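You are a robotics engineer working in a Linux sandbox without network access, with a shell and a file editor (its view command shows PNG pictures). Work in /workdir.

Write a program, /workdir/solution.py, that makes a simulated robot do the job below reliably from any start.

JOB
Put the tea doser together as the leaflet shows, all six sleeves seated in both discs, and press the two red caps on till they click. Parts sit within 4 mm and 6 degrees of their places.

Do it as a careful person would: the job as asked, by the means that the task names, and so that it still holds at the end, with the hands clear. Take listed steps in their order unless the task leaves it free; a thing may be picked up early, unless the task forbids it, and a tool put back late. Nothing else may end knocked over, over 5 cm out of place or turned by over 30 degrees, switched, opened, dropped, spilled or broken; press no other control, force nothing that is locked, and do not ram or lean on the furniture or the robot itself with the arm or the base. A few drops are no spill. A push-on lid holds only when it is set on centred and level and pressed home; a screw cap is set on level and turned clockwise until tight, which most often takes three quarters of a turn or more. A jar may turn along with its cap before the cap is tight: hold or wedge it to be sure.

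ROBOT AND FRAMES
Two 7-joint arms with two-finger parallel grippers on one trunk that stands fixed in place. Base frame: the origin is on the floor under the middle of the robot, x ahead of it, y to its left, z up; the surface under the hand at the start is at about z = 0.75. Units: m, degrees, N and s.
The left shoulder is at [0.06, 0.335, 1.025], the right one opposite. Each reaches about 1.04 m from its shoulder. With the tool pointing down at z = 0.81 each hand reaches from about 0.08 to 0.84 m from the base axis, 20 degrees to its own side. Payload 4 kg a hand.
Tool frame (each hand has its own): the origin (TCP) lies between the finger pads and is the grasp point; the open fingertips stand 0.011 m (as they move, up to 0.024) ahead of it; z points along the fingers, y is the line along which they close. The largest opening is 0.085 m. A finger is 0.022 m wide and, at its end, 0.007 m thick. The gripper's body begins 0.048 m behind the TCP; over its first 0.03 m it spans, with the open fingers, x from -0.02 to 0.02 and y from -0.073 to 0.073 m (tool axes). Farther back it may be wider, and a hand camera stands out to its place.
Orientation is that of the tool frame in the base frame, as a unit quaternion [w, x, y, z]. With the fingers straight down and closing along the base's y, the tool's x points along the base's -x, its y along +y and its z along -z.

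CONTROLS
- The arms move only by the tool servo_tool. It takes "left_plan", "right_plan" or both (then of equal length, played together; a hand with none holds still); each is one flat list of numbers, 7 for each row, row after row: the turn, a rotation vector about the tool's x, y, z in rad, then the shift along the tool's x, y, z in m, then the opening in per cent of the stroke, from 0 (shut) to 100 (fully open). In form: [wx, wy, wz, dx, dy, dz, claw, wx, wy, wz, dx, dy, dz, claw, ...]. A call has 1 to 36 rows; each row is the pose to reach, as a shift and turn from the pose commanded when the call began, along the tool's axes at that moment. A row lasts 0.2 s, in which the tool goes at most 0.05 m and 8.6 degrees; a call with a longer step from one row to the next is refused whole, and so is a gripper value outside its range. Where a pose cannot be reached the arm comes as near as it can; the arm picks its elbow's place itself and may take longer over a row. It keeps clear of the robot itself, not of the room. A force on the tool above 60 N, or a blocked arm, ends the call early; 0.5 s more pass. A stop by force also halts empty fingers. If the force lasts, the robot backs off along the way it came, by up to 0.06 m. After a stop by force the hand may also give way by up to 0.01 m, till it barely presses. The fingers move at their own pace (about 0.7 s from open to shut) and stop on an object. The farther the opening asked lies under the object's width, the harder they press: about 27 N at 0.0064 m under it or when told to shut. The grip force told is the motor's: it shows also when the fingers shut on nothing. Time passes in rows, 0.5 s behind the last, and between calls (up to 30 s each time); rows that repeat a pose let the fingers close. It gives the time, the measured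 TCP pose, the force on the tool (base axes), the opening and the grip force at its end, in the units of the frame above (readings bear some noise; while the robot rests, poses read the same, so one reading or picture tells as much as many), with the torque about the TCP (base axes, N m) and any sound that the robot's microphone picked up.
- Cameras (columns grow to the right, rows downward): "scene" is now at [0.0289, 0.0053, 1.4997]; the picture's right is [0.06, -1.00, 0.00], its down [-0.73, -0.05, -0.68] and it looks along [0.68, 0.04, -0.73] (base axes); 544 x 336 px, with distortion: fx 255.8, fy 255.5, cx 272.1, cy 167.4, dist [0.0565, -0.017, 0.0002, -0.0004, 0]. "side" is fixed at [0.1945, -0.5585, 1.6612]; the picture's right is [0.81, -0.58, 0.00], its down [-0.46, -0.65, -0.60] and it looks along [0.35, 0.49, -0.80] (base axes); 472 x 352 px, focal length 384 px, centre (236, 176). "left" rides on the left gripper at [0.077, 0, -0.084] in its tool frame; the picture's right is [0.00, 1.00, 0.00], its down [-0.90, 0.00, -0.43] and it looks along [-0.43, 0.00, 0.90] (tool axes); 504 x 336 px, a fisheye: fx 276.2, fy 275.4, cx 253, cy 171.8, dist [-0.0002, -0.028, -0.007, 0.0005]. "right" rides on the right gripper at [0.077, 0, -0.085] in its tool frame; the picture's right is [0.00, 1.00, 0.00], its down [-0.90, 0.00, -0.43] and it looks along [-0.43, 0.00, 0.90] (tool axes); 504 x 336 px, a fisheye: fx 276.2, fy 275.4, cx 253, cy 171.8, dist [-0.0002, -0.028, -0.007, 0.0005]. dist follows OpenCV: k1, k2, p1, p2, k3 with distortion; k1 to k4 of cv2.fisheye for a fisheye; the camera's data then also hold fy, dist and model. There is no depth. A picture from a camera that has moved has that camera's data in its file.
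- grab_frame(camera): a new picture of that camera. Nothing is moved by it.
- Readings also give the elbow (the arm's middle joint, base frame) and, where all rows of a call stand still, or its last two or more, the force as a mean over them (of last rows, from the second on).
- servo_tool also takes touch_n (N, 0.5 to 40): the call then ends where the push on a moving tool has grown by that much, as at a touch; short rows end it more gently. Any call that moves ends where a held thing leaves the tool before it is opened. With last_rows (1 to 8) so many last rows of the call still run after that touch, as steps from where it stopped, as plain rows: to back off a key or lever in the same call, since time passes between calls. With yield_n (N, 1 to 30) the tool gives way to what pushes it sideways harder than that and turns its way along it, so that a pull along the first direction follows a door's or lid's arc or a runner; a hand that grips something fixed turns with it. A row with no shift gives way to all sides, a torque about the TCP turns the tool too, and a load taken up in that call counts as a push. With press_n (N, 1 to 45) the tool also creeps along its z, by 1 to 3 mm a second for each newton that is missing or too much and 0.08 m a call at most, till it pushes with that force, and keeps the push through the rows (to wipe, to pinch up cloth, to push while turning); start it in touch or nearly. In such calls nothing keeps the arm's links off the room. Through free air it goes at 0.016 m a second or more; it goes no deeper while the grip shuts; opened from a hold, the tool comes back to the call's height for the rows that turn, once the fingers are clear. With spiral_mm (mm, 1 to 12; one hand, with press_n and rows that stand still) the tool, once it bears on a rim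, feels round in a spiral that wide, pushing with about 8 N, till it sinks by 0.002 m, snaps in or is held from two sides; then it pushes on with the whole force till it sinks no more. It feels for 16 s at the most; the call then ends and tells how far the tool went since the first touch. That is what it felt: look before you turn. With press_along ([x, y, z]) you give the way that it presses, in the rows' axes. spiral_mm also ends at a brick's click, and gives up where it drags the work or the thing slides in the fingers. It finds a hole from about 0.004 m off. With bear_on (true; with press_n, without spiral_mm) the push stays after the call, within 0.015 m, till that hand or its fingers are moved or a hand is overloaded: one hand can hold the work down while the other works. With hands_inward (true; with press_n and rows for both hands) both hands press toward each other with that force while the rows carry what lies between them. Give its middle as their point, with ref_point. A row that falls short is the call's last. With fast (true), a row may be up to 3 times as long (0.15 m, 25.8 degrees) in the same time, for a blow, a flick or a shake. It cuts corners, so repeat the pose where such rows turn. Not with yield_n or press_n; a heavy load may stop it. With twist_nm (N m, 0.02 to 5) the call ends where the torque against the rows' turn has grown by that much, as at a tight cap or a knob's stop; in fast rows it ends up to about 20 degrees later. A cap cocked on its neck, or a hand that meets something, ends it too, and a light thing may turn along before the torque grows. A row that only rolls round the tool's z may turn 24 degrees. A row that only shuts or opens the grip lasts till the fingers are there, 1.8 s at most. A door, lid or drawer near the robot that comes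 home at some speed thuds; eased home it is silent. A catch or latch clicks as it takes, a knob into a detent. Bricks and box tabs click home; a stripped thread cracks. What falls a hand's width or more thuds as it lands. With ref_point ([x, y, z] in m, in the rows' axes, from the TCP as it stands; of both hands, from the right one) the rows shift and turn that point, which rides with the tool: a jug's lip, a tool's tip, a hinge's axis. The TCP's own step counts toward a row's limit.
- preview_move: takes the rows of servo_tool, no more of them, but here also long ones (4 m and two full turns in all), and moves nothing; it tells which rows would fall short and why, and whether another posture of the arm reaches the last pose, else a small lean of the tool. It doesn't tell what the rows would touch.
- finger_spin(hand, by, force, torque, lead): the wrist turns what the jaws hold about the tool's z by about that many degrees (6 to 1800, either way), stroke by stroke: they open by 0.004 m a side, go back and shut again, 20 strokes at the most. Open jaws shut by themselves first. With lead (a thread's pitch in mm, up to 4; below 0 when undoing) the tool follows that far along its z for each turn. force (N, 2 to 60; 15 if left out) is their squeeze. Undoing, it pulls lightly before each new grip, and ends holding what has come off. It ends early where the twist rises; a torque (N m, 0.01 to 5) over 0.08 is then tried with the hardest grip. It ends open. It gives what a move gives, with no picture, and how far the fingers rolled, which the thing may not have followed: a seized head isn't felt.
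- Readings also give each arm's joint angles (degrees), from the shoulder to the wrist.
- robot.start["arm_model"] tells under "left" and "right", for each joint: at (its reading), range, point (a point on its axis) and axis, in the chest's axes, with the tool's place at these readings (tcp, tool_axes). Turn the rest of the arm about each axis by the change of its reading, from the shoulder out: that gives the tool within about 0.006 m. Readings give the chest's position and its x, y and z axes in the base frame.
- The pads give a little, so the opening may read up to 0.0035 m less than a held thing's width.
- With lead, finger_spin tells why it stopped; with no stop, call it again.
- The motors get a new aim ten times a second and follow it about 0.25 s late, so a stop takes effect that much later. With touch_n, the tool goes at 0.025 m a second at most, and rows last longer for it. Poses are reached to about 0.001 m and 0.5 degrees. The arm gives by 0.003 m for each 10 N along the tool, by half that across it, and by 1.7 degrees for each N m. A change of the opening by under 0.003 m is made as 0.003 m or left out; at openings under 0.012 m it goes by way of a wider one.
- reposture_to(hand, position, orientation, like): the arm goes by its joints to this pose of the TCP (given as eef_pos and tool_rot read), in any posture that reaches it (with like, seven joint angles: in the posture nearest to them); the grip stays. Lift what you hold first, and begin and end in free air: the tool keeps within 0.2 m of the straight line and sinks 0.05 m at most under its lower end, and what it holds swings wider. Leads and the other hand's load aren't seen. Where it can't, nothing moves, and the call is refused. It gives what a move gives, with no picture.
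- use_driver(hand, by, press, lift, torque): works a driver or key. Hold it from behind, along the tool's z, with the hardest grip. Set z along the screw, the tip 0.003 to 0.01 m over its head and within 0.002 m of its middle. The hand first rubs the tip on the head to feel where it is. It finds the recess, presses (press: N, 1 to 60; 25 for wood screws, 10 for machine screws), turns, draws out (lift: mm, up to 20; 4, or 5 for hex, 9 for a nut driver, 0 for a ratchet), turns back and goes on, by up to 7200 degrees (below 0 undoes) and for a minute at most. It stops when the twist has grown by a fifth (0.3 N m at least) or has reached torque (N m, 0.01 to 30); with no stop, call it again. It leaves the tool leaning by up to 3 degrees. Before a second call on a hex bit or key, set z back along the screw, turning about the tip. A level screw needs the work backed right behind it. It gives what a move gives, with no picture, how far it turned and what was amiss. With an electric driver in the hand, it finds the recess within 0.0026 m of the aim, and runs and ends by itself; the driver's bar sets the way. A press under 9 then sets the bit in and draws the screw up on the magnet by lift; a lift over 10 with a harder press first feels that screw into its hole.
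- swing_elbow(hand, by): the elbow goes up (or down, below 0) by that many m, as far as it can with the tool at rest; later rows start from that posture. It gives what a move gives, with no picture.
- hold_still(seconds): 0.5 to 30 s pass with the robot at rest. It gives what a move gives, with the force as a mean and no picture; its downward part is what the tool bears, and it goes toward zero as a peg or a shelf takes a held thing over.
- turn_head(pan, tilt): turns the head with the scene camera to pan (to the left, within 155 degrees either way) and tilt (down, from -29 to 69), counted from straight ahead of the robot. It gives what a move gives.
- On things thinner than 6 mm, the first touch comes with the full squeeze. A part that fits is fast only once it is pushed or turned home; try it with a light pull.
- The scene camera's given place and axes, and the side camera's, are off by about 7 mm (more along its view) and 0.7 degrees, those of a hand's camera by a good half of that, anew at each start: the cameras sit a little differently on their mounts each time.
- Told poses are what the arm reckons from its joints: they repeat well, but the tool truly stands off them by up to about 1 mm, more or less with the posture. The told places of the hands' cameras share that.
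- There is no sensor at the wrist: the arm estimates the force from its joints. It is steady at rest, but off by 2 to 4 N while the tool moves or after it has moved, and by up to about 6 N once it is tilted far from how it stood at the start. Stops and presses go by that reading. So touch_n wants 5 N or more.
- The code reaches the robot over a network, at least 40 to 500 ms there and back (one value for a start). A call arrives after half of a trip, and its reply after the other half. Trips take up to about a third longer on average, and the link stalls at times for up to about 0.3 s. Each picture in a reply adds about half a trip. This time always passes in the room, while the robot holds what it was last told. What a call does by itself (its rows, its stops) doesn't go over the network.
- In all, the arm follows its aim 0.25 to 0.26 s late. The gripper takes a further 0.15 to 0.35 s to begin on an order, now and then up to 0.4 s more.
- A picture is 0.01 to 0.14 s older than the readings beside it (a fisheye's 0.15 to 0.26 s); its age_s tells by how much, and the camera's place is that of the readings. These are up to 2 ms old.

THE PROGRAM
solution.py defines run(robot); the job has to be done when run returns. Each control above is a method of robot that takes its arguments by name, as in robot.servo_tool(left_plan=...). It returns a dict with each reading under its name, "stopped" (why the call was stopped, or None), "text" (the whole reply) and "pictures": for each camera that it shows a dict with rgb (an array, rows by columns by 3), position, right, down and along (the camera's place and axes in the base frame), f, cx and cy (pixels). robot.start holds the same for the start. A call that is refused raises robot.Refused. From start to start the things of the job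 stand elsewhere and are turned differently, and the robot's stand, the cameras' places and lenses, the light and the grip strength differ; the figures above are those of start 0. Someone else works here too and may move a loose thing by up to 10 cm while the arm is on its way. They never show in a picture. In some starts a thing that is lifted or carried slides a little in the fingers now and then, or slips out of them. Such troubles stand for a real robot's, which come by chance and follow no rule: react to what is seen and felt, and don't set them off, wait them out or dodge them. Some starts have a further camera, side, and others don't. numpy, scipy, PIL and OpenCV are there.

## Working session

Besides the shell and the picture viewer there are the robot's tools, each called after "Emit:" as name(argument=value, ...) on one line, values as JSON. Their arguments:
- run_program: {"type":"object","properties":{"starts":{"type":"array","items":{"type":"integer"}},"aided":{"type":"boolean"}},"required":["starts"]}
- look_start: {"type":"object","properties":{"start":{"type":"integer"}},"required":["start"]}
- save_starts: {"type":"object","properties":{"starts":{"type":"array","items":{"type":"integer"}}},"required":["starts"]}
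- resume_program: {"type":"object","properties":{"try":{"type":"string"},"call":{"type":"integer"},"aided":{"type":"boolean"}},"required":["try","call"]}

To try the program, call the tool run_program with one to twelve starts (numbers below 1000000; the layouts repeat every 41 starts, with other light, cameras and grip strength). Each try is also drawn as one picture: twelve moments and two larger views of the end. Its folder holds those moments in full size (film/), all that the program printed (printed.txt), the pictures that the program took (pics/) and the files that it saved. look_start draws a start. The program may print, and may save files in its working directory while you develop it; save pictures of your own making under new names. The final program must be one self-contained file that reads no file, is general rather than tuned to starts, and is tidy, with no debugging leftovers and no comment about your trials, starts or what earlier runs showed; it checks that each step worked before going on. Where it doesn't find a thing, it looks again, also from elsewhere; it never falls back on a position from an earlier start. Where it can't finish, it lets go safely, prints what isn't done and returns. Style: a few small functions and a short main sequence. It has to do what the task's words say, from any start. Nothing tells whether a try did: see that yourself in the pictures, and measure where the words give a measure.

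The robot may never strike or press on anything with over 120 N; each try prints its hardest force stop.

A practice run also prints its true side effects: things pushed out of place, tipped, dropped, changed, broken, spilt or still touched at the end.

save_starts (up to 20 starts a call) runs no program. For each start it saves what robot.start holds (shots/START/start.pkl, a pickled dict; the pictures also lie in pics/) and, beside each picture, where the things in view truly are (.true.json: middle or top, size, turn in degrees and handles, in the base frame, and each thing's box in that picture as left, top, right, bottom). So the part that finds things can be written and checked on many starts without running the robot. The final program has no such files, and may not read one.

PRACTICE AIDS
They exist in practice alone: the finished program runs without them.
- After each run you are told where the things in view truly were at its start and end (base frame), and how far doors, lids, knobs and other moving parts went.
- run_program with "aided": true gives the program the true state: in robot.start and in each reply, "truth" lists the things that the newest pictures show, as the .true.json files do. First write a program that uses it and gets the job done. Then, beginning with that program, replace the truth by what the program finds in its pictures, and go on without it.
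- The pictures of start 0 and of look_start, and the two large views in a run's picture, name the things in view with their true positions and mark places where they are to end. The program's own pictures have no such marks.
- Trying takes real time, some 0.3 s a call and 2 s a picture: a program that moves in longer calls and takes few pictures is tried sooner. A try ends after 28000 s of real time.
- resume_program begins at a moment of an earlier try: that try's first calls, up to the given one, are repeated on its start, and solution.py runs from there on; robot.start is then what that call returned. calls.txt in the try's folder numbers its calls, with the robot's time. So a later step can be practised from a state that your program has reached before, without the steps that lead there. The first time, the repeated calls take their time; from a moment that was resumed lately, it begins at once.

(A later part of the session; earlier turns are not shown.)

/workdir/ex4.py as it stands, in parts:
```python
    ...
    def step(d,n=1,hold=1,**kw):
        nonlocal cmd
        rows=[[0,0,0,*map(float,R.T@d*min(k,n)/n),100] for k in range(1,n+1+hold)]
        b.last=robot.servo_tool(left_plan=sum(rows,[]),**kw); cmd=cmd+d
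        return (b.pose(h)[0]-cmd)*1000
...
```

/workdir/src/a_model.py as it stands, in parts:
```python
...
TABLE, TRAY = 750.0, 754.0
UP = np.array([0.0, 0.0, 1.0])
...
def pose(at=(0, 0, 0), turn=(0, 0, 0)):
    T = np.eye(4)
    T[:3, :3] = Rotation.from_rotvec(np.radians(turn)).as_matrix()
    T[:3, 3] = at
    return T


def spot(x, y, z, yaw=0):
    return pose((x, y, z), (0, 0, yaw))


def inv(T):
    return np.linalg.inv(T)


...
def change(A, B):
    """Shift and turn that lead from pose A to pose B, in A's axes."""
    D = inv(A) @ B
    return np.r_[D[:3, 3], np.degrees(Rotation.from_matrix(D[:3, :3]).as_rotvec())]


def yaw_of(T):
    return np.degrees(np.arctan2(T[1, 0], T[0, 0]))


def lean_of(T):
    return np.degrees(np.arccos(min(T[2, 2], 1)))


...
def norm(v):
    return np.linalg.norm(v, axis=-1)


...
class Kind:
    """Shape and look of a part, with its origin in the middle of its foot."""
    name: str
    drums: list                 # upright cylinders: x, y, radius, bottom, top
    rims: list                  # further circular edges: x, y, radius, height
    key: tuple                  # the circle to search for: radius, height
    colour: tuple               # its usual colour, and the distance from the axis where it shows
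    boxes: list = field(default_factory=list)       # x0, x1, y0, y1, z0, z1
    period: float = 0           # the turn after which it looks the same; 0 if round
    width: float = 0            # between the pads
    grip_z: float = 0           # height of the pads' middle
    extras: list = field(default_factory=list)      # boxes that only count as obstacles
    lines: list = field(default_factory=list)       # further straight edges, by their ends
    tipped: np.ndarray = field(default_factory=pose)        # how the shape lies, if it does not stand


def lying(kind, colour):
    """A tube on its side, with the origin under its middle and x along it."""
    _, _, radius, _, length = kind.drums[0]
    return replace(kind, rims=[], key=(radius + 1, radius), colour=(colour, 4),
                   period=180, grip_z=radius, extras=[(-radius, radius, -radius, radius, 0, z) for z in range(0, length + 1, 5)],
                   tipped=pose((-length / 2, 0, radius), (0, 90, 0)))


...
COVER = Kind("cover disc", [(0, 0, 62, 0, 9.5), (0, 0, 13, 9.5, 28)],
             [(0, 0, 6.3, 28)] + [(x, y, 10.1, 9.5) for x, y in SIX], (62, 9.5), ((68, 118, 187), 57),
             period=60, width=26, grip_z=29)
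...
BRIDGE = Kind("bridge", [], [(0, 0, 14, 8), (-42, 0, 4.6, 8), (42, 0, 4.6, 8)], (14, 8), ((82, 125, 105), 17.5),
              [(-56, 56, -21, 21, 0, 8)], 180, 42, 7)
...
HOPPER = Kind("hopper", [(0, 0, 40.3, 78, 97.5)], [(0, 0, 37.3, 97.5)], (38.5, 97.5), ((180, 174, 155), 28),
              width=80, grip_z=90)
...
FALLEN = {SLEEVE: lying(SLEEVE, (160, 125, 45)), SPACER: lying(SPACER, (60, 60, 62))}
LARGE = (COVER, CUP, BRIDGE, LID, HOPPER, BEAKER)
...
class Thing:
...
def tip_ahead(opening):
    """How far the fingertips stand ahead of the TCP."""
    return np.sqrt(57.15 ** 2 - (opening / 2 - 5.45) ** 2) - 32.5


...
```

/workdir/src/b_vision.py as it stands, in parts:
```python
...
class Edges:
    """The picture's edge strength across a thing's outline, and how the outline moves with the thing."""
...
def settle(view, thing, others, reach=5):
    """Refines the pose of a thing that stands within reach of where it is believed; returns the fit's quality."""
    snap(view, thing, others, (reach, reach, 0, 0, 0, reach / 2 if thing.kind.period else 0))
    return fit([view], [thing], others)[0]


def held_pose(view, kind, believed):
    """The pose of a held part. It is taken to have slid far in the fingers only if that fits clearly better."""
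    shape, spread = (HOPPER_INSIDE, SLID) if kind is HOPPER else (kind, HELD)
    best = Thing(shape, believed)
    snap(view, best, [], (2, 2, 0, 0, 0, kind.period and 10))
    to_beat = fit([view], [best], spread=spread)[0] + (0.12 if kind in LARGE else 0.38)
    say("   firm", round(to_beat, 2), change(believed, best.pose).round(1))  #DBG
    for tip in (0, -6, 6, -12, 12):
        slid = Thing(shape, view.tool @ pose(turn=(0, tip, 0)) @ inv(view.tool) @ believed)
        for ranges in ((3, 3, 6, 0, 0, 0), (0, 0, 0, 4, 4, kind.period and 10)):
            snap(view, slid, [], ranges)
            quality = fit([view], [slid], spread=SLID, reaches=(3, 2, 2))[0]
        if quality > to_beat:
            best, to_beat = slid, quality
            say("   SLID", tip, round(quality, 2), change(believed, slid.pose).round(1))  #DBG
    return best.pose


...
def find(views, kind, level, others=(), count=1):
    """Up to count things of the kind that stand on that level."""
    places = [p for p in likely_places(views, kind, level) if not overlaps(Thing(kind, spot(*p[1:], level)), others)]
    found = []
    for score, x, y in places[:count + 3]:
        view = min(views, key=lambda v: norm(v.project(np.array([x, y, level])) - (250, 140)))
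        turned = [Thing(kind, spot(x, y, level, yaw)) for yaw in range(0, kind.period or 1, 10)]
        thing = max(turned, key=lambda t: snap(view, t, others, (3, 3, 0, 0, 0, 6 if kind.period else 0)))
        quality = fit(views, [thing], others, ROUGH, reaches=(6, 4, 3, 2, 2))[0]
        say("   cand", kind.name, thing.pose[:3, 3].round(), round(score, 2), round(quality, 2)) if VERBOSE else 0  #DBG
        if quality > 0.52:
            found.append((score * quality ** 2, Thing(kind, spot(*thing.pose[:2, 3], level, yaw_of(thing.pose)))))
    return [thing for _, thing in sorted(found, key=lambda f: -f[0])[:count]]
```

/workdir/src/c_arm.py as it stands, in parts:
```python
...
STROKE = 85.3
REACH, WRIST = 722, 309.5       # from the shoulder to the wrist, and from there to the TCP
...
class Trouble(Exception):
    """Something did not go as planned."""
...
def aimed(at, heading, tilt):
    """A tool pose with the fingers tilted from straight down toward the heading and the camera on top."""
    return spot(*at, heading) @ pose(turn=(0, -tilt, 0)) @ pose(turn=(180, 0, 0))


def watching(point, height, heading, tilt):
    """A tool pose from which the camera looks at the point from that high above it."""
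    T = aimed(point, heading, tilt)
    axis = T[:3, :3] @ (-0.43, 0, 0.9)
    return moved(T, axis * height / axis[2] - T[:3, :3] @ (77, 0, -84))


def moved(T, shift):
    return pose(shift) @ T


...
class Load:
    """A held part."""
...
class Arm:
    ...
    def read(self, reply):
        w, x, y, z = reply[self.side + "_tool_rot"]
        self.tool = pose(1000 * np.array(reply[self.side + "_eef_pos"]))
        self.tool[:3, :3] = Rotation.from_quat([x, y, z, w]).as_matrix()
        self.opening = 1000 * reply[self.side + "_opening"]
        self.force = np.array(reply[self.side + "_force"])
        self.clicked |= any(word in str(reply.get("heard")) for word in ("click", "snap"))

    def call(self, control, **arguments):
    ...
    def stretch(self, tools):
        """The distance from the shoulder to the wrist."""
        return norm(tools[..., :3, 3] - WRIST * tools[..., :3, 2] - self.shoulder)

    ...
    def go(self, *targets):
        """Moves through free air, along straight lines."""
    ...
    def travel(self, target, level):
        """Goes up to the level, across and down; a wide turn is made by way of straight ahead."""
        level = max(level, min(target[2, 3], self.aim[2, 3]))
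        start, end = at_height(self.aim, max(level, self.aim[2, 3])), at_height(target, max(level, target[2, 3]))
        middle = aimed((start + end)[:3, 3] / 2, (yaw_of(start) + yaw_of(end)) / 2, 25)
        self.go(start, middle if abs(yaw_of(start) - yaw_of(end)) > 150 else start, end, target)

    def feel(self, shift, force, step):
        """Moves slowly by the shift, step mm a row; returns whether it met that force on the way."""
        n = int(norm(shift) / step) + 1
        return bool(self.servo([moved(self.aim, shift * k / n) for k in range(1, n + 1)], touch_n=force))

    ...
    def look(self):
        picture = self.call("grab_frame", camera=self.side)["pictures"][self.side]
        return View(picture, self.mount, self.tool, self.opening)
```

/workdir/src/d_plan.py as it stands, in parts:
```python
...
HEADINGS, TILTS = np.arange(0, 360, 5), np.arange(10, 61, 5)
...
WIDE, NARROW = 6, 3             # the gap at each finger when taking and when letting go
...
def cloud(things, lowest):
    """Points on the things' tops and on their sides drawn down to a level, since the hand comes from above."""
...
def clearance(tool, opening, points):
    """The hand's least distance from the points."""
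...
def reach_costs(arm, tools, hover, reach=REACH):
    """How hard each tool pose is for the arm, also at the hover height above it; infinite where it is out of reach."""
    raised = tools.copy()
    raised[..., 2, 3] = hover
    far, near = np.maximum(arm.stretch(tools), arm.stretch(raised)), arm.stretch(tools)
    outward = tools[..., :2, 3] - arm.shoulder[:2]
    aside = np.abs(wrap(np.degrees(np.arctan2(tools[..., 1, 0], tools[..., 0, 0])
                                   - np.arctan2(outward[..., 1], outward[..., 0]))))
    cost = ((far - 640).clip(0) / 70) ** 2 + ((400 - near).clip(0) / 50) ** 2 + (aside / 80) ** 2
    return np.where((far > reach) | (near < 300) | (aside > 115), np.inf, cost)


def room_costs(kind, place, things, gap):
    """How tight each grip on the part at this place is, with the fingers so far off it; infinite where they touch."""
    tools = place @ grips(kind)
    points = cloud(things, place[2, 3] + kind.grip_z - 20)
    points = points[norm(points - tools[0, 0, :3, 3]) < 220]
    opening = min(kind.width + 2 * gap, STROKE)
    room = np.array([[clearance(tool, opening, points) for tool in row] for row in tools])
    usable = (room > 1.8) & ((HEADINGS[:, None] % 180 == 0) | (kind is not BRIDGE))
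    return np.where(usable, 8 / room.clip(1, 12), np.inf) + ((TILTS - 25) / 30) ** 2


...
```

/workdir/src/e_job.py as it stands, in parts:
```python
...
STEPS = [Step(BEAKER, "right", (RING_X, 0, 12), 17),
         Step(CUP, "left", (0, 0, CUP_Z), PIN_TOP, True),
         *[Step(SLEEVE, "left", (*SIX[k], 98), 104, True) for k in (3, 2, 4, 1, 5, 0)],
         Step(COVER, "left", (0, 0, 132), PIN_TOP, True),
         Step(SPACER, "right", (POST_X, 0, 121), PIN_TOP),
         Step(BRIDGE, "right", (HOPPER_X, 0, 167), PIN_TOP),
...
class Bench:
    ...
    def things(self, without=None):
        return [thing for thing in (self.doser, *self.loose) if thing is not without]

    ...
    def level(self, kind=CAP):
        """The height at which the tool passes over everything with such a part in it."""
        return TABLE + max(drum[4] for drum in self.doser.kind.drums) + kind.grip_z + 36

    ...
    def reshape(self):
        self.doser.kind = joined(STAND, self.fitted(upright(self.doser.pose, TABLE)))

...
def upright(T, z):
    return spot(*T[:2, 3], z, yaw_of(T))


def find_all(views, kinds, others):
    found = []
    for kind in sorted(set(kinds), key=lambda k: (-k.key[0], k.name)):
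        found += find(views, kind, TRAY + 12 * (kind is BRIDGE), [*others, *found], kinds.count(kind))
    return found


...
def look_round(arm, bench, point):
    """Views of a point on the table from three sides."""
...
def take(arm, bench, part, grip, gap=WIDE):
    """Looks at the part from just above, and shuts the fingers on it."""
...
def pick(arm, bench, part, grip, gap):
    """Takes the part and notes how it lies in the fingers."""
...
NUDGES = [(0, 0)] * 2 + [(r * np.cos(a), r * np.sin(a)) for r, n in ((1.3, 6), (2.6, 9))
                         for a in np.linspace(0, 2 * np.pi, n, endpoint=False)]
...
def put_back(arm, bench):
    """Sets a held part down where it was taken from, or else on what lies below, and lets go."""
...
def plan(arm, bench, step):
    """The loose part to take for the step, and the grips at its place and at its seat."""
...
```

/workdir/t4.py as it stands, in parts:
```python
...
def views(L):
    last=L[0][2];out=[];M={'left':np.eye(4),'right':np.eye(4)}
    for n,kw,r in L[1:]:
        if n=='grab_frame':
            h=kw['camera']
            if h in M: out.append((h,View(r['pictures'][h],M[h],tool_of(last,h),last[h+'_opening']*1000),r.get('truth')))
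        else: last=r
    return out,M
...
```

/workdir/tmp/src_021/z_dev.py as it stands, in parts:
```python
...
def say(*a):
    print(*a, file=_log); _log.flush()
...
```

```bash
cd /workdir && cat src/e_job.py src/z_dev.py exp_head.py
```

```text
# ---------------------------------------------------------------- keeping track

@dataclass(eq=False)
class Step:
    kind: Kind
    side: str           # which hand does it
    seat: tuple         # the part's place on the stand
    entry: float        # the height on the stand at which its foot first meets something
    turning: bool = False        # whether it turns with the discs

    @property
    def hover(self):
        """The height at which its foot clears everything round its seat."""
        return TABLE + (104 if self.kind is BEAKER else max(PIN_TOP, self.entry) + 8)


STEPS = [Step(BEAKER, "right", (RING_X, 0, 12), 17),
         Step(CUP, "left", (0, 0, CUP_Z), PIN_TOP, True),
         *[Step(SLEEVE, "left", (*SIX[k], 98), 104, True) for k in (3, 2, 4, 1, 5, 0)],
         Step(COVER, "left", (0, 0, 132), PIN_TOP, True),
         Step(SPACER, "right", (POST_X, 0, 121), PIN_TOP),
         Step(BRIDGE, "right", (HOPPER_X, 0, 167), PIN_TOP),
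         Step(CAP, "right", (POST_X, 0, 176), PIN_TOP),
         Step(CAP, "right", (0, 0, 176), PIN_TOP),
         Step(HOPPER, "right", (HOPPER_X, 0, 143), 176),
         Step(LID, "right", (HOPPER_X, 0, 234), 241)]


class Bench:
    """What has been done, and where the doser and the loose parts are believed to be."""

    def __init__(self):
        self.todo, self.done, self.loose = list(STEPS), [], []
        self.doser = Thing(STAND, spot(0, 0, TABLE))
        self.twist = 0          # how far the discs are turned from the stand
        self.reach = REACH - 4  # the stand is drawn nearer if a step needs more
        parts = [Thing(STAND, np.eye(4))] + [Thing(step.kind, pose(step.seat)) for step in STEPS]
        self.room = {step: room_costs(step.kind, pose(step.seat), parts[:k + 1], NARROW) for k, step in enumerate(STEPS)}

    def things(self, without=None):
        return [thing for thing in (self.doser, *self.loose) if thing is not without]

    def lacking(self, kind):
        """How many parts of the kind are still needed beyond the loose ones."""
        return sum(step.kind is kind for step in self.todo) - sum(thing.kind is kind for thing in self.loose)

    def level(self, kind=CAP):
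        """The height at which the tool passes over everything with such a part in it."""
        return TABLE + max(drum[4] for drum in self.doser.kind.drums) + kind.grip_z + 36

    def seat(self, step):
        """The pose that the step's part is to get."""
        return upright(self.doser.pose, TABLE) @ spot(0, 0, 0, self.twist * step.turning) @ pose(step.seat)

    def fitted(self, frame):
        return [Thing(step.kind, inv(frame) @ self.seat(step)) for step in self.done]

    def reshape(self):
        self.doser.kind = joined(STAND, self.fitted(upright(self.doser.pose, TABLE)))

    def strain(self, arms, stand, reach):
        """The cost of the hardest step still to do, were the stand at that place."""
        return max((self.room[step] + reach_costs(arms[step.side], stand @ pose(step.seat) @ grips(step.kind),
                                                  step.hover + step.kind.grip_z + 10, reach)).min()
                   for step in self.todo)


def upright(T, z):
    return spot(*T[:2, 3], z, yaw_of(T))


def find_all(views, kinds, others):
    found = []
    for kind in sorted(set(kinds), key=lambda k: (-k.key[0], k.name)):
        found += find(views, kind, TRAY + 12 * (kind is BRIDGE), [*others, *found], kinds.count(kind))
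    return found


def find_stand(arm, bench):
    """Looks for the stand from one side after another; returns the last view."""
    for x, y, heading in ((580, 0, -15), (660, 100, -45), (600, -100, -20), (480, 0, 0)):
        arm.travel(aimed((x, y * arm.outward, 1060), heading * arm.outward, 32), bench.level())
        view = arm.look()
        for doser in find([view], bench.doser.kind, TABLE):
            bench.doser = doser
            return view
    raise Trouble("the stand is not to be seen")


def look_round(arm, bench, point):
    """Views of a point on the table from three sides."""
    views = []
    for heading, tilt in ((-60, 35), (35, 15), (0, 45)):
        arm.travel(watching(point, 350, heading * arm.outward, tilt), bench.level())
        views.append(arm.look())
    return views


def survey(arm, bench):
    """Looks over the arm's half of the table and finds the stand and the parts that this arm has yet to fit."""
    kinds = [step.kind for step in bench.todo if step.side == arm.side]
    bench.loose = [thing for thing in bench.loose if thing.kind not in kinds]
    arm.go(at_height(arm.aim, max(bench.level(), arm.aim[2, 3])))
    arm.asked = STROKE
    arm.travel(aimed((600, 210 * arm.outward, 1070), 0, 27), bench.level())
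    views = [arm.look()]
    marks = find_all(views, [kind for kind in kinds if kind in LARGE], [])
    middle = np.mean([mark.pose[:3, 3] for mark in marks] or [(650, 300 * arm.outward, TRAY)], 0)
    views += look_round(arm, bench, middle - (35, 0, 0))
    if marks and not arm.calibrated:
        calibrate(views, marks)
        arm.calibrated = True
    find_stand(arm, bench)
    bench.loose += find_all(views, kinds, bench.things())
    for x, y in ((520, 140), (560, 380), (700, 180)):
        if missing := [kind for kind in set(kinds) for _ in range(bench.lacking(kind))]:
            say("   missing", [k.name for k in missing])  #DBG
            bench.loose += find_all(look_round(arm, bench, (x, y * arm.outward, TRAY)), missing, bench.things())
    say("   found", [(t.kind.name[:4], *t.pose[:2, 3].round().astype(int), round(yaw_of(t.pose))) for t in [bench.doser] + bench.loose if t.kind in kinds or t is bench.doser])  #DBG


# ---------------------------------------------------------------- handling a part

def take(arm, bench, part, grip, gap=WIDE):
    """Looks at the part from just above, and shuts the fingers on it."""
    kind, level = part.kind, part.pose[2, 3]
    arm.asked = min(kind.width + 2 * gap, STROKE)
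    arm.travel(moved(part.pose @ grip, UP * 55), bench.level())
    if settle(arm.look(), part, bench.things(without=part)) < 0.5:
        raise Trouble(f"the {kind.name} is not where it was")
    part.pose = upright(part.pose, level)
    arm.go(moved(part.pose @ grip, UP * 40))
    if arm.feel(-40 * UP, 10, 5):
        raise Trouble(f"something is in the way of the {kind.name}")
    arm.fingers(kind.width - 7)
    if not arm.grips(kind):
        arm.fingers(kind.width + 2 * gap)
        raise Trouble(f"the {kind.name} is not between the fingers")


def pick(arm, bench, part, grip, gap):
    """Takes the part and notes how it lies in the fingers."""
    take(arm, bench, part, grip, gap)
    level = part.pose[2, 3]
    settle(arm.look(), part, bench.things(without=part), 3)
    home = upright(part.pose, level)
    arm.load = Load(part.kind, home, inv(arm.tool) @ home)
    bench.loose.remove(part)


def check_load(arm):
    """Measures anew how the held part lies in the fingers; returns the view and the part."""
    view, load = arm.look(), arm.load
    if not arm.grips(load.kind):
        raise Trouble(f"the {load.kind.name} has slipped out")
    part = Thing(load.kind, held_pose(view, load.kind, arm.tool @ load.hold))
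    say("   held", change(arm.tool @ load.hold, part.pose).round(1))  #DBG
    load.hold = inv(arm.tool) @ part.pose
    return view, part


def sight(arm, bench, step):
    """Measures the held part and its seat in one picture; returns the seat's pose."""
    view, part = check_load(arm)
    doser = Thing(bench.doser.kind, upright(bench.doser.pose, TABLE))
    in_view = Edges(view, doser, [part], 1).count > 60
    if settle(view, doser, [part]) > 0.45:
        bench.doser = doser
    elif in_view:
        raise Trouble("the stand is not where it was")
    if step.kind in (SLEEVE, COVER):
        place = bench.seat(STEPS[1])
        cup = Thing(joined(CUP, bench.fitted(place)[2:]), place)
        if settle(view, cup, [part, Thing(STAND, doser.pose)], 3) > 0.45:
            bench.doser.pose = moved(bench.doser.pose, (cup.pose - place)[:3, 3])
            bench.twist += yaw_of(inv(place) @ cup.pose)
            bench.reshape()
    return bench.seat(step)


NUDGES = [(0, 0)] * 2 + [(r * np.cos(a), r * np.sin(a)) for r, n in ((1.3, 6), (2.6, 9))
                         for a in np.linspace(0, 2 * np.pi, n, endpoint=False)]


def lower(arm, target, height, measure):
    """Lowers the held part from that height to the target, which `measure` gives anew after a look.

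    Where the part catches, it is lifted and tried again a little to one side."""
    load = arm.load
    for attempt, nudge in enumerate(NUDGES):
        twist = (0, 2, -2)[attempt % 3] * (load.kind is COVER and height < 12 and attempt > 1)
        arm.go(target @ spot(*nudge, height + 3, twist) @ inv(load.hold))
        if not arm.feel(-UP * (height + 23), 10, 2.5):
            raise Trouble(f"the {load.kind.name} meets nothing to stand on")
        height = (arm.tool @ load.hold - target)[2, 3]
        say("   down", attempt, change(target, arm.tool @ load.hold).round(1))  #DBG
        if height < min(2.4 + 0.3 * attempt, 4.5):
            return
        if attempt % 7 == 0:
            arm.go(moved(arm.aim, UP * 8))
            target = measure()
    raise Trouble(f"the {load.kind.name} does not go into its place")


def place(arm, bench, step, turn):
    """Carries the held part to its seat and leaves it there. `turn` is how it will be turned from the seat's pose."""
    kind, load = step.kind, arm.load

    def target():
        return sight(arm, bench, step) @ turn

    stage = at_height(bench.seat(step) @ turn @ inv(load.hold), bench.level(kind))
    back = spot(0, 0, 0, yaw_of(stage))[:3, 0] * -(25 + 1.6 * (56 if kind is BRIDGE else kind.key[0]))
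    arm.travel(moved(stage, back), bench.level(kind))
    arm.go(at_height(target(), step.hover) @ inv(load.hold))
    if step.hover > TABLE + step.entry + 10:
        arm.go(at_height(target(), step.hover) @ inv(load.hold))
        if arm.feel(UP * (TABLE + step.entry + 6 - step.hover), 10, 5):
            raise Trouble(f"something is in the way of the {kind.name}")
    arm.clicked = False
    lower(arm, target(), step.entry - step.seat[2], target)
    if kind is COVER:
        arm.go(arm.aim @ load.hold @ spot(0, 0, 0.5, -bench.twist) @ inv(load.hold))
        bench.twist = 0
    arm.release(NARROW)
    arm.go(moved(arm.aim, UP * (step.hover - TABLE - step.seat[2])))


def carry_home(arm, bench):
    load = arm.load

    def home():
        check_load(arm)
        return load.home

    arm.travel(moved(load.home, UP * 35) @ inv(load.hold), bench.level(load.kind))
    lower(arm, home(), 28, home)


def put_back(arm, bench):
    """Sets a held part down where it was taken from, or else on what lies below, and lets go."""
    if arm.load:
        kind = arm.load.kind
        if arm.grips(kind) and not attempt(carry_home, arm, bench) and arm.grips(kind):
            arm.feel(UP * (TABLE - arm.aim[2, 3]), 7, 5)
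        arm.release(WIDE)


def press(arm, cap):
    """Pushes the cap home with the shut fingertips, straight down and ever harder, till it clicks."""
    over = aimed(cap.pose[:3, 3] + UP * 30, yaw_of(arm.aim), 180 - lean_of(arm.aim)) @ pose((10, 0, -tip_ahead(0)))
    arm.go(moved(over, UP * 5))
    arm.fingers(0)
    arm.go(over)
    rest = arm.force
    arm.feel(-28 * UP, 6, 2.5)
    for force in (15, 22, 30, 45):
        if not arm.clicked:
            aside = (arm.force - rest) * (0.4, 0.4, 0)
            arm.servo([moved(arm.aim, aside)] * 8, press_n=force, press_along=(-over[2, :3]).tolist())
            say("   press", force, (arm.force - rest).round(1), (arm.tool[:3, 3] - over[:3, 3]).round(1), arm.clicked)  #DBG
    arm.servo([moved(arm.aim, UP * z) for z in (10, 20, 30, 45, 60, 75, 75)])
    arm.aim = arm.tool
    if not arm.clicked:
        raise Trouble("the cap does not click")


def pull_stand(arm, arms, bench):
    """Slides the stand, by one stroke, over bare table toward a place where every remaining step is within reach."""
    view = find_stand(arm, bench)
    stand = Thing(bench.doser.kind, bench.doser.pose)
    foot = apply(stand.pose, np.mgrid[-112:144:8, -68:69:8, 0:1].reshape(3, -1).T)

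    def blocked(shift):
        cells = np.vstack([foot + shift, foot + shift / 2])
        red, green, blue = view.sample(view.project(cells[None]))[0].T
        return ((red - green < 0.05 * (red + green + blue)) & view.shows(cells, [stand])).sum()

    shifts = [np.array([x, y, 0]) for x in range(-200, 1, 10) for y in range(-80, 81, 10)]
    shifts.sort(key=lambda shift: norm(shift) + 2 * blocked(shift))
    shift = next((s for s in shifts if np.isfinite(bench.strain(arms, moved(stand.pose, s), bench.reach - 8))), None)
    if shift is None:
        raise Trouble("there is no place for the stand within reach")
    say("PULL", shift, "blocked", blocked(shift), blocked(0 * shift))  #DBG
    shift = shift / max(np.ceil(norm(shift) / 60), 1)
    rest = [Thing(replace(stand.kind, drums=stand.kind.drums[1:2] + stand.kind.drums[4:]), stand.pose)]
    costs = room_costs(STAND, stand.pose, rest, WIDE) + reach_costs(arm, stand.pose @ grips(STAND), bench.level())
    costs += reach_costs(arm, moved(stand.pose, shift) @ grips(STAND), bench.level())
    if np.isinf(costs.min()):
        raise Trouble("there is no way to take hold of the stand")
    grip = choose(STAND, costs, costs)[0]
    say("   tilt", round(180 - lean_of(grip)), "heading", round(yaw_of(stand.pose @ grip)))  #DBG
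    take(arm, bench, bench.doser, grip)
    level = arm.aim
    arm.servo([moved(level, UP * z) for z in (3, 6, 9, 11)])
    arm.feel(shift * (1 + 5 / max(norm(shift), 1)), 15, 5)
    arm.servo([at_height(arm.tool, level[2, 3])] * 3)
    arm.fingers(STAND.width + 2 * WIDE)
    find_stand(arm, bench)
    say("   pulled", (bench.doser.pose - stand.pose)[:3, 3].round(1), round(yaw_of(bench.doser.pose) - yaw_of(stand.pose), 1))  #DBG


def seat_costs(arm, bench, step):
    kind, seat = step.kind, bench.seat(step)
    return (room_costs(kind, seat, [bench.doser], NARROW)
            + reach_costs(arm, seat @ grips(kind), step.hover + kind.grip_z + 10))


def plan(arm, bench, step):
    """The loose part to take for the step, and the grips at its place and at its seat."""
    kind, there = step.kind, seat_costs(arm, bench, step)
    parts = sorted((thing for thing in bench.loose if thing.kind is kind), key=lambda thing: abs(thing.pose[1, 3]))
    for gap, part in product((WIDE, NARROW), parts):
        here = room_costs(kind, part.pose, bench.things(without=part), gap)
        if pair := choose(kind, here + reach_costs(arm, part.pose @ grips(kind), bench.level(kind)), there):
            return part, gap, *pair
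    bench.reach -= 15 * bool(parts)
    raise Trouble(f"no loose {kind.name} can be taken")


def seen_in_seat(arm, bench, step, quality):
    """The step's part, if the camera shows it in its seat that clearly."""
    part = Thing(step.kind, bench.seat(step))
    found = settle(arm.look(), part, bench.things(), 3)
    say("   SEATED", step.kind.name, round(found, 2), change(bench.seat(step), part.pose).round(1))  #DBG
    return part if found > quality else None


def do_step(arm, bench, step):
    """Fits one part. If too few of its kind lie loose, it may be in its seat already."""
    part = None
    if bench.lacking(step.kind) and (pair := choose(step.kind, *[seat_costs(arm, bench, step)] * 2)):
        arm.asked = min(step.kind.width + 2 * NARROW, STROKE)
        arm.travel(at_height(bench.seat(step), step.hover) @ pair[0], bench.level())
        part = seen_in_seat(arm, bench, step, 0.66)
    if not part:
        loose, gap, here, there = plan(arm, bench, step)
        say("STEP", step.kind.name, "tilt", round(180 - lean_of(here)), "headings", round(yaw_of(loose.pose @ here)), round(yaw_of(bench.seat(step) @ there)))  #DBG
        pick(arm, bench, loose, here, gap)
        place(arm, bench, step, there @ inv(here))
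        part = seen_in_seat(arm, bench, step, 0.45)
    if not part:
        raise Trouble(f"the {step.kind.name} is not to be seen in its seat")
    if step.kind is CAP:
        press(arm, part)
    bench.done.append(bench.todo.pop(0))
    bench.reshape()


def prepare(arm, arms, bench):
    """Finds the things, and draws the stand nearer if some step is out of reach."""
    survey(arm, bench)
    for _ in range(5):
        if np.isinf(bench.strain(arms, bench.doser.pose, bench.reach)):
            pull_stand(arm, arms, bench)


def work(arm, arms, bench):
    """Does steps for as long as they are this arm's; after any trouble it puts its load back and looks anew."""
    failures = 0
    while bench.todo and bench.todo[0].side == arm.side and failures < 5:
        ready = (arm.calibrated and not failures) or attempt(prepare, arm, arms, bench)
        if ready and attempt(do_step, arm, bench, bench.todo[0]):
            failures = 0
        else:
            failures += 1
            attempt(put_back, arm, bench)
    attempt(arm.travel, arm.parking, bench.level())
    return not failures


def run(robot):
    arms = {side: Arm(robot, side) for side in ("left", "right")}
    bench = Bench()
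    going = all(attempt(arm.unfold) for arm in arms.values())
    while going and bench.todo:
        going = work(arms[bench.todo[0].side], arms, bench)
    if bench.todo:
        print("Not done:", ", ".join(step.kind.name for step in bench.todo))
    else:
        print("The tea doser is put together.")


import pickle, time, traceback
_log = open('log.txt', 'w')
def say(*a):
    print(*a, file=_log); _log.flush()
def short(t): return '' if not t else 'TOUCH' if 'as much as was asked' in t else 'STOP '+t
def extra(r):
    std=('stopped','text','time','pictures','truth','chest position','chest axes','head pan, tilt')
    lines=[l for l in r['text'].split('\n') if not l.startswith(('time:','left_','right_','chest ','head pan','left joints','right joints'))]
    keys={k:v for k,v in r.items() if k not in std and not k.startswith(('left','right'))}
    return f't={r.get("time")} {lines or ""} {keys or ""}'
class Recorder:
    def __init__(s,robot):
        s.r=robot;s.start=robot.start;s.Refused=robot.Refused;s.f=open('rec.pkl','wb');pickle.dump(('start',{},robot.start),s.f);s.n=0;s.known={}
    def __getattr__(s,n):
        def call(**kw):
            r=getattr(s.r,n)(**kw);s.n+=1;pickle.dump((n,kw,r),s.f);s.f.flush()
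            if n=='grab_frame': say('      [pic',s.n,']')
            if n=='grab_frame' and r.get('truth'):
                for t in r['truth']:
                    key=(t['name'],tuple(t['centre']),t['yaw'],t['tilt'])
                    if key not in s.known: say('      TRUTH',*key,t['foot_top_z'])
                    s.known[key]=1
            return r
        return call
_run=run
def run(robot):
    np.set_printoptions(precision=2,suppress=True,linewidth=200,legacy='1.25')
    rec=Recorder(robot)
    for t in robot.start.get('truth') or []: rec.known[(t['name'],tuple(t['centre']),t['yaw'],t['tilt'])]=1
    try: _run(rec)
    except Exception:
        say(traceback.format_exc()); print(traceback.format_exc()[-300:])

import re
def resumed(robot, done):
    np.set_printoptions(precision=1,suppress=True,linewidth=200,legacy='1.25')
    rec=Recorder(robot)
    rec.start=dict(robot.start,pictures={h:robot.grab_frame(camera=h)['pictures'][h] for h in('left','right')})
    arms={s:Arm(rec,s) for s in('left','right')};bench=Bench()
    for a in arms.values(): a.asked=a.opening
    bench.done,bench.todo=STEPS[:done],STEPS[done:];bench.reshape()
    return rec,arms,bench
```

```bash
cd /workdir && cp -r src tmp/src_022b && python - <<'EOF'
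import re
def sub(path, old, new, count=1):
    s=open(path).read()
    assert old in s, (path, old)
    open(path,'w').write(s.replace(old,new,count))

A,B,C,D,E=['src/'+n for n in('a_model.py','b_vision.py','c_arm.py','d_plan.py','e_job.py')]
sub(A,'''def lean_of(T):
    return np.degrees(np.arccos(min(T[2, 2], 1)))
''','''def tilt_of(tool):
    return np.degrees(np.arcsin(tool[2, 0]))
''')
sub(A,'''    tipped: np.ndarray = field(default_factory=pose)        # how the shape lies, if it does not stand
''','''    tipped: np.ndarray = field(default_factory=pose)        # how the shape lies, if it does not stand
    clear: float = 0.52         # the share of its outline that has to show for it to count as seen
''')
sub(A,'''    return replace(kind, rims=[], key=(radius + 1, radius), colour=(colour, 4),
                   period=180, grip_z=radius, extras=[(-radius, radius, -radius, radius, 0, z) for z in range(0, length + 1, 5)],
''','''    return replace(kind, rims=[], key=(radius + 1, radius), colour=(colour, 4), period=180, grip_z=radius, clear=0.4,
                   extras=[(-radius, radius, -radius, radius, 0, z) for z in range(0, length + 1, 5)],
''')
sub(B,'''(0.12 if kind in LARGE else 0.38)''','''(0.1 if kind is HOPPER else 0.19 if kind in LARGE else 0.38)''')
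sub(B,'''if quality > 0.52:''','''if quality > kind.clear:''')

sub(C,'''        self.force = np.array(reply[self.side + "_force"])
''','''        self.force = np.array(reply[self.side + "_force"])
        self.bent_back = reply[self.side + "_joint angles"][1] < 0
''')
sub(C,'''        middle = aimed((start + end)[:3, 3] / 2, (yaw_of(start) + yaw_of(end)) / 2, 25)
        self.go(start, middle if abs(yaw_of(start) - yaw_of(end)) > 150 else start, end, target)
''','''        middle = aimed((start + end)[:3, 3] / 2, (yaw_of(start) + yaw_of(end)) / 2, (tilt_of(start) + tilt_of(end)) / 2)
        self.go(start, middle if abs(yaw_of(start) - yaw_of(end)) > 100 else start, end, target)
''')

sub(D,'''    return np.where((far > reach) | (near < 300) | (aside > 115), np.inf, cost)
''','''    return np.where((far > reach) | (near < 300) | (aside > np.where(tools[..., 2, 0] > 0, 115, 180)), np.inf, cost)


def tightness(tools, opening, points):
    """A cost for each tool pose that grows as the hand nears the points; infinite where it touches them."""
    room = np.reshape([clearance(tool, opening, points) for tool in tools.reshape(-1, 4, 4)], tools.shape[:-2])
    return np.where(room > 1.8, 8 / room.clip(1, 12), np.inf)
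''')
sub(D,'''    opening = min(kind.width + 2 * gap, STROKE)
    room = np.array([[clearance(tool, opening, points) for tool in row] for row in tools])
    usable = (room > 1.8) & ((HEADINGS[:, None] % 180 == 0) | (kind is not BRIDGE))
    return np.where(usable, 8 / room.clip(1, 12), np.inf) + ((TILTS - 25) / 30) ** 2
''','''    costs = tightness(tools, min(kind.width + 2 * gap, STROKE), points) + ((TILTS - 25) / 30) ** 2
    return np.where((HEADINGS[:, None] % 180 == 0) | (kind is not BRIDGE), costs, np.inf)


def handiest(arm, places, grip, opening, things):
    """Of the places, the one at which the grip is easiest to reach and has most room."""
    tools = np.reshape(places, (-1, 4, 4)) @ grip
    costs = tightness(tools, opening, cloud(things, TRAY)) + reach_costs(arm, tools, TRAY + 80, REACH + 6)
    if np.isinf(costs).all():
        raise Trouble("there is no room to stand a fallen part up")
    return places[costs.argmin()]
''')

sub(E,'''        self.todo, self.done, self.loose = list(STEPS), [], []
''','''        self.todo, self.done, self.loose = list(STEPS), [], []
        self.vacated = []       # the places from which parts were taken
        self.begun = None       # the step for which a part was last taken
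''')
sub(E,'''    def lacking(self, kind):
        """How many parts of the kind are still needed beyond the loose ones."""
        return sum(step.kind is kind for step in self.todo) - sum(thing.kind is kind for thing in self.loose)
''','''    def lying_ready(self, kind):
        return [thing for thing in self.loose if thing.kind is kind]

    def lacking(self, *kinds):
        """How many parts of these kinds are still needed beyond the loose ones."""
        return sum(step.kind in kinds for step in self.todo) - sum(thing.kind in kinds for thing in self.loose)

    def missing(self, side):
        """The kind of each part that a hand has yet to fit and that has not been found, standing or fallen."""
        kinds = {step.kind for step in self.todo if step.side == side}
        return [kind for kind in kinds for _ in range(self.lacking(kind, FALLEN.get(kind)))]
''')
sub(E,'lying_ready','loose_ones')
sub(E,'''    views = []
    for heading, tilt in ((-60, 35), (35, 15), (0, 45)):
        arm.travel(watching(point, 350, heading * arm.outward, tilt), bench.level())
        views.append(arm.look())
    return views
''','''    views = []
    for heading, steepest in ((-60, 35), (35, 15), (0, 45)):
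        tools = [watching(point, 350, heading * arm.outward, tilt) for tilt in range(steepest, 0, -5)]
        attempt(arm.travel, max(tools, key=lambda tool: min(arm.stretch(tool), 400)), bench.level())
        views.append(arm.look())
    return views


def search(bench, side, views):
    """Notes the missing parts that the views show."""
    bench.loose += find_all(views, bench.missing(side), bench.things())
    bench.loose += find_all(views, [FALLEN[kind] for kind in bench.missing(side) if kind in FALLEN], bench.things())
''')
sub(E,'''    bench.loose = [thing for thing in bench.loose if thing.kind not in kinds]
''','''    bench.loose = [thing for thing in bench.loose if thing.kind.name not in [kind.name for kind in kinds]]
''')
sub(E,'''    bench.loose += find_all(views, kinds, bench.things())
    for x, y in ((520, 140), (560, 380), (700, 180)):
        if missing := [kind for kind in set(kinds) for _ in range(bench.lacking(kind))]:
            say("   missing", [k.name for k in missing])  #DBG
            bench.loose += find_all(look_round(arm, bench, (x, y * arm.outward, TRAY)), missing, bench.things())
    say("   found", [(t.kind.name[:4], *t.pose[:2, 3].round().astype(int), round(yaw_of(t.pose))) for t in [bench.doser] + bench.loose if t.kind in kinds or t is bench.doser])  #DBG
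''','''    search(bench, arm.side, views)
    for x, y in ((520, 140), (560, 380), (700, 180)):
        if bench.missing(arm.side):
            say("   missing", [k.name for k in bench.missing(arm.side)])  #DBG
            search(bench, arm.side, look_round(arm, bench, (x, y * arm.outward, TRAY)))
    say("   found", [(t.kind.name[:4] + "_" * (t.kind in FALLEN.values()), *t.pose[:2, 3].round().astype(int), round(yaw_of(t.pose))) for t in [bench.doser] + bench.loose if t.kind in kinds or t is bench.doser or t.kind in FALLEN.values()])  #DBG
''')
sub(E,'''    if settle(arm.look(), part, bench.things(without=part)) < 0.5:
''','''    if settle(arm.look(), part, bench.things(without=part)) < kind.clear - 0.02:
''')
sub(E,'''    arm.go(moved(part.pose @ grip, UP * 40))
    if arm.feel(-40 * UP, 10, 5):
        raise''','''    arm.go(moved(part.pose @ grip, UP * 40))
    if arm.feel(-40 * UP, 10, 5) and (arm.tool - part.pose @ grip)[2, 3] > 3:
        raise''')
sub(E,'''    bench.loose.remove(part)

''','''    bench.loose.remove(part)
    bench.vacated.append(home)

''')
sub(E,'''    in_view = Edges(view, doser, [part], 1).count > 60
    if settle(view, doser, [part]) > 0.45:
        bench.doser = doser
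    elif in_view:
        raise Trouble("the stand is not where it was")
''','''    if Edges(view, doser, [part], 1).count > 60:
        if settle(view, doser, [part]) < 0.45:
            raise Trouble("the stand is not where it was")
        bench.doser = doser
''')
sub(E,'''    Where the part catches, it is lifted and tried again a little to one side."""
    load = arm.load
    for attempt, nudge in enumerate(NUDGES):
        twist = (0, 2, -2)[attempt % 3] * (load.kind is COVER and height < 12 and attempt > 1)
        arm.go(target @ spot(*nudge, height + 3, twist) @ inv(load.hold))
        if not arm.feel(-UP * (height + 23), 10, 2.5):
            raise Trouble(f"the {load.kind.name} meets nothing to stand on")
        height = (arm.tool @ load.hold - target)[2, 3]
        say("   down", attempt, change(target, arm.tool @ load.hold).round(1))  #DBG
        if height < min(2.4 + 0.3 * attempt, 4.5):
            return
        if attempt % 7 == 0:
            arm.go(moved(arm.aim, UP * 8))
            target = measure()
''','''    Where the part catches, it is lifted, measured and tried again a little to one side."""
    load = arm.load
    force, pace = (7, 1.5) if load.kind is HOPPER else (10, 2.5)
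    for catches, nudge in enumerate(NUDGES):
        twist = (0, 2, -2)[catches % 3] * (load.kind is COVER and height < 12 and catches > 1)
        arm.go(target @ spot(*nudge, height + 3, twist) @ inv(load.hold))
        if not arm.feel(-UP * (height + 23), force, pace):
            raise Trouble(f"the {load.kind.name} meets nothing to stand on")
        height = (arm.tool @ load.hold - target)[2, 3]
        say("   down", catches, change(target, arm.tool @ load.hold).round(1))  #DBG
        if height < min(2.4 + 0.3 * catches, 4.5):
            return
        arm.go(moved(arm.aim, UP * 8))
        target = measure()
''')
sub(E,'''def press(arm, cap):
''','''def stand_up(arm, bench, kind, fallen):
    """Takes a fallen tube near one end, tips the hand up and sets the tube down where some part stood before."""
    _, _, radius, _, length = kind.drums[0]
    others, opening = bench.things(without=fallen), kind.width + 2 * NARROW
    grip = aimed((length / 2 - 12, 0, radius - 4), 0, -20) @ pose((0, 0, -tip_ahead(kind.width)))
    hold = inv(grip) @ fallen.kind.tipped
    fallen.pose = handiest(arm, [fallen.pose @ spot(0, 0, 0, turn) for turn in (0, 180)], grip, opening + 3, others)
    free = [home for home in bench.vacated if norm(cloud(others, TRAY)[:, :2] - home[:2, 3]).min() > radius + 8]
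    leaning = [home @ spot(0, 0, 2, turn) @ pose(turn=(0, 10, 0)) for home in free for turn in range(0, 360, 15)]
    home = handiest(arm, leaning, inv(hold), opening + 6, others)
    say("STAND UP", (fallen.pose @ grip)[:3, 3].round(), round(yaw_of(fallen.pose)), "to", home[:3, 3].round(), round(yaw_of(home)))  #DBG
    take(arm, bench, fallen, grip, NARROW + 1.5)
    arm.load = Load(kind, home, hold)
    bench.loose.remove(fallen)
    put_back(arm, bench)
    bench.loose.append(Thing(kind, upright(home @ spot(0, 0, 31), TRAY)))


def press(arm, cap):
''')
sub(E,'180 - lean_of(arm.aim)','tilt_of(arm.aim)')
sub(E,'round(180 - lean_of(grip))','round(tilt_of(grip))')
sub(E,'round(180 - lean_of(here))','round(tilt_of(here))')
sub(E,'''    parts = sorted((thing for thing in bench.loose if thing.kind is kind), key=lambda thing: abs(thing.pose[1, 3]))
''','''    parts = sorted(bench.loose_ones(kind), key=lambda thing: abs(thing.pose[1, 3]))
''')
sub(E,'''    """Fits one part. If too few of its kind lie loose, it may be in its seat already."""
    part = None
    if bench.lacking(step.kind) and (pair''','''    """Fits one part. If one was taken before and too few of its kind stand ready, it may be in its seat already."""
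    part = None
    if bench.begun is step and bench.lacking(step.kind) and (pair''')
sub(E,'''    if not part:
        loose, gap, here, there = plan(arm, bench, step)
''','''    if not part:
        if (fallen := bench.loose_ones(FALLEN.get(step.kind))) and not bench.loose_ones(step.kind):
            stand_up(arm, bench, step.kind, fallen[0])
        loose, gap, here, there = plan(arm, bench, step)
''')
sub(E,'''        pick(arm, bench, loose, here, gap)
''','''        pick(arm, bench, loose, here, gap)
        bench.begun = step
''')
sub(E,'''def work(arm, arms, bench):
''','''def park(arm, bench):
    """Brings the arm out of the way and into its usual posture."""
    attempt(arm.travel, arm.parking, bench.level())
    if arm.tool[2, 3] > bench.level():
        attempt(arm.unfold)


def work(arm, arms, bench):
''')
sub(E,'''        ready = (arm.calibrated''','''        if failures or arm.bent_back:
            park(arm, bench)
        ready = (arm.calibrated''')
sub(E,'''    attempt(arm.travel, arm.parking, bench.level())
    return not failures''','''    park(arm, bench)
    return not failures''')
EOF
./build.sh dev; grep -n "lean_of" src/*.py *.py | grep -v "^solution" | head; cat lg tr.sh; cat t27.py; ls exp_*.py; ./lg 022_start17 150 | sed -n '/STEP hopper/,$p' | head -30
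```

```text
1148 solution.py
exp_move.py:18:                arm.travel(aimed((560, 40*arm.outward, 1040), -20*arm.outward, 180-lean_of(grip)), bench.level(kind))
t24.py:4:    v=P[i][1];print(v.tool[:3,3],180-lean_of(v.tool),yaw_of(v.tool),v.tool[2,:3],v.opening,[t for t in P[i][2] if t['name']=='hopper'])
t24.py:8:v=P[142][1];f=Thing(K,v.tool@hold);snap(v,f,[],(3,3,5,0,0,0));fit([v],[f],spread=SLID);print(f.pose[:3,3],lean_of(f.pose))
t29.py:9:            cur=(i,T[:3,3].round().tolist(),round(yaw_of(T)),round(180-lean_of(T)),'wrist',w.round().tolist(),round(norm(w)),np.round(J[:4]).tolist())
#!/bin/bash
# lg RUNDIR [pattern]: compact log
grep -v -E 'servo|\[pic|TRUTH' runs/$1*/log.txt | sed -E 's/ +/ /g; s/\[ /[/g' | awk '/^STEP|^TROUBLE|^PULL/{printf "\n%s |", $0; next}{printf "%s |", $0}' | cut -c1-${2:-700}; echo
#!/bin/bash
# tr.sh RUN: steps with troubles or retries
for d in runs/$1*; do echo "== $d"; ./lg $(basename $d) 5000 | grep -E 'TROUBLE|PULL|down [1-9]' | sed -E 's/\| found [^|]*//g; s/\| aligned [^|]*//g; s/\| (held|doser|cup) [^|]*//g' | cut -c1-${2:-420}; done
from t18 import *
L,P,log=calibrated('runs/022_start9');devlib.say=print;devlib.VERBOSE=True
V=[P[i][1] for i in (119,121,123,125)]
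TT=[t for t in true_things(P[119][2]) if t.pose[2,3]>752 or t.kind is STAND]
F=find(V,FALLEN[SLEEVE],TRAY,TT);print([(f.pose[:3,3],yaw_of(f.pose)) for f in F]);print(np.array(likely_places(V,FALLEN[SLEEVE],TRAY)[:6]))
ims=[]
for v in V:
    u,w=v.project(F[0].pose[:3,3]+UP*13).astype(int);ims.append(draw(v,F,6)[6*w-180:6*w+180,6*u-180:6*u+180]);print(v.image[w,u])
sheet(ims,4)
exp_head.py
exp_move.py
exp_prev.py
STEP hopper tilt 35 headings 15 32 | gain 0.65 0.04 [-0.2 0.1 0.2 0. 0.1 -0. ] | held [-0.1 0.1 0. 0. 0.1 -0. ] | gain 0.61 -0.03 [-1.1 0.1 0.5 0.1 0.
TROUBLE the hopper does not go into its place | gain 0.24 0.0 [1.2 -2.2 3.9 -1.9 -0.7 0. ] | held [1.1 1.2 -0. 0. -0. 0. ] |
TROUBLE the hopper meets nothing to stand on | missing ['hopper'] | missing ['hopper'] | missing ['hopper'] | found [('stan', 708, 59, -93), ('lid', 7
TROUBLE the right arm was held up: it fell short | missing ['hopper'] | missing ['hopper'] | missing ['hopper'] | found [('stan', 708, 59, -93), ('lid
TROUBLE the right arm was held up: it fell short | missing ['hopper'] | missing ['hopper'] | missing ['hopper'] | found [('stan', 708, 59, -93), ('lid
TROUBLE the right arm was held up: it fell short | missing ['hopper'] | missing ['hopper'] | missing ['hopper'] | found [('stan', 709, 59, -93), ('lid
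TROUBLE the right arm was held up: it fell short |
```

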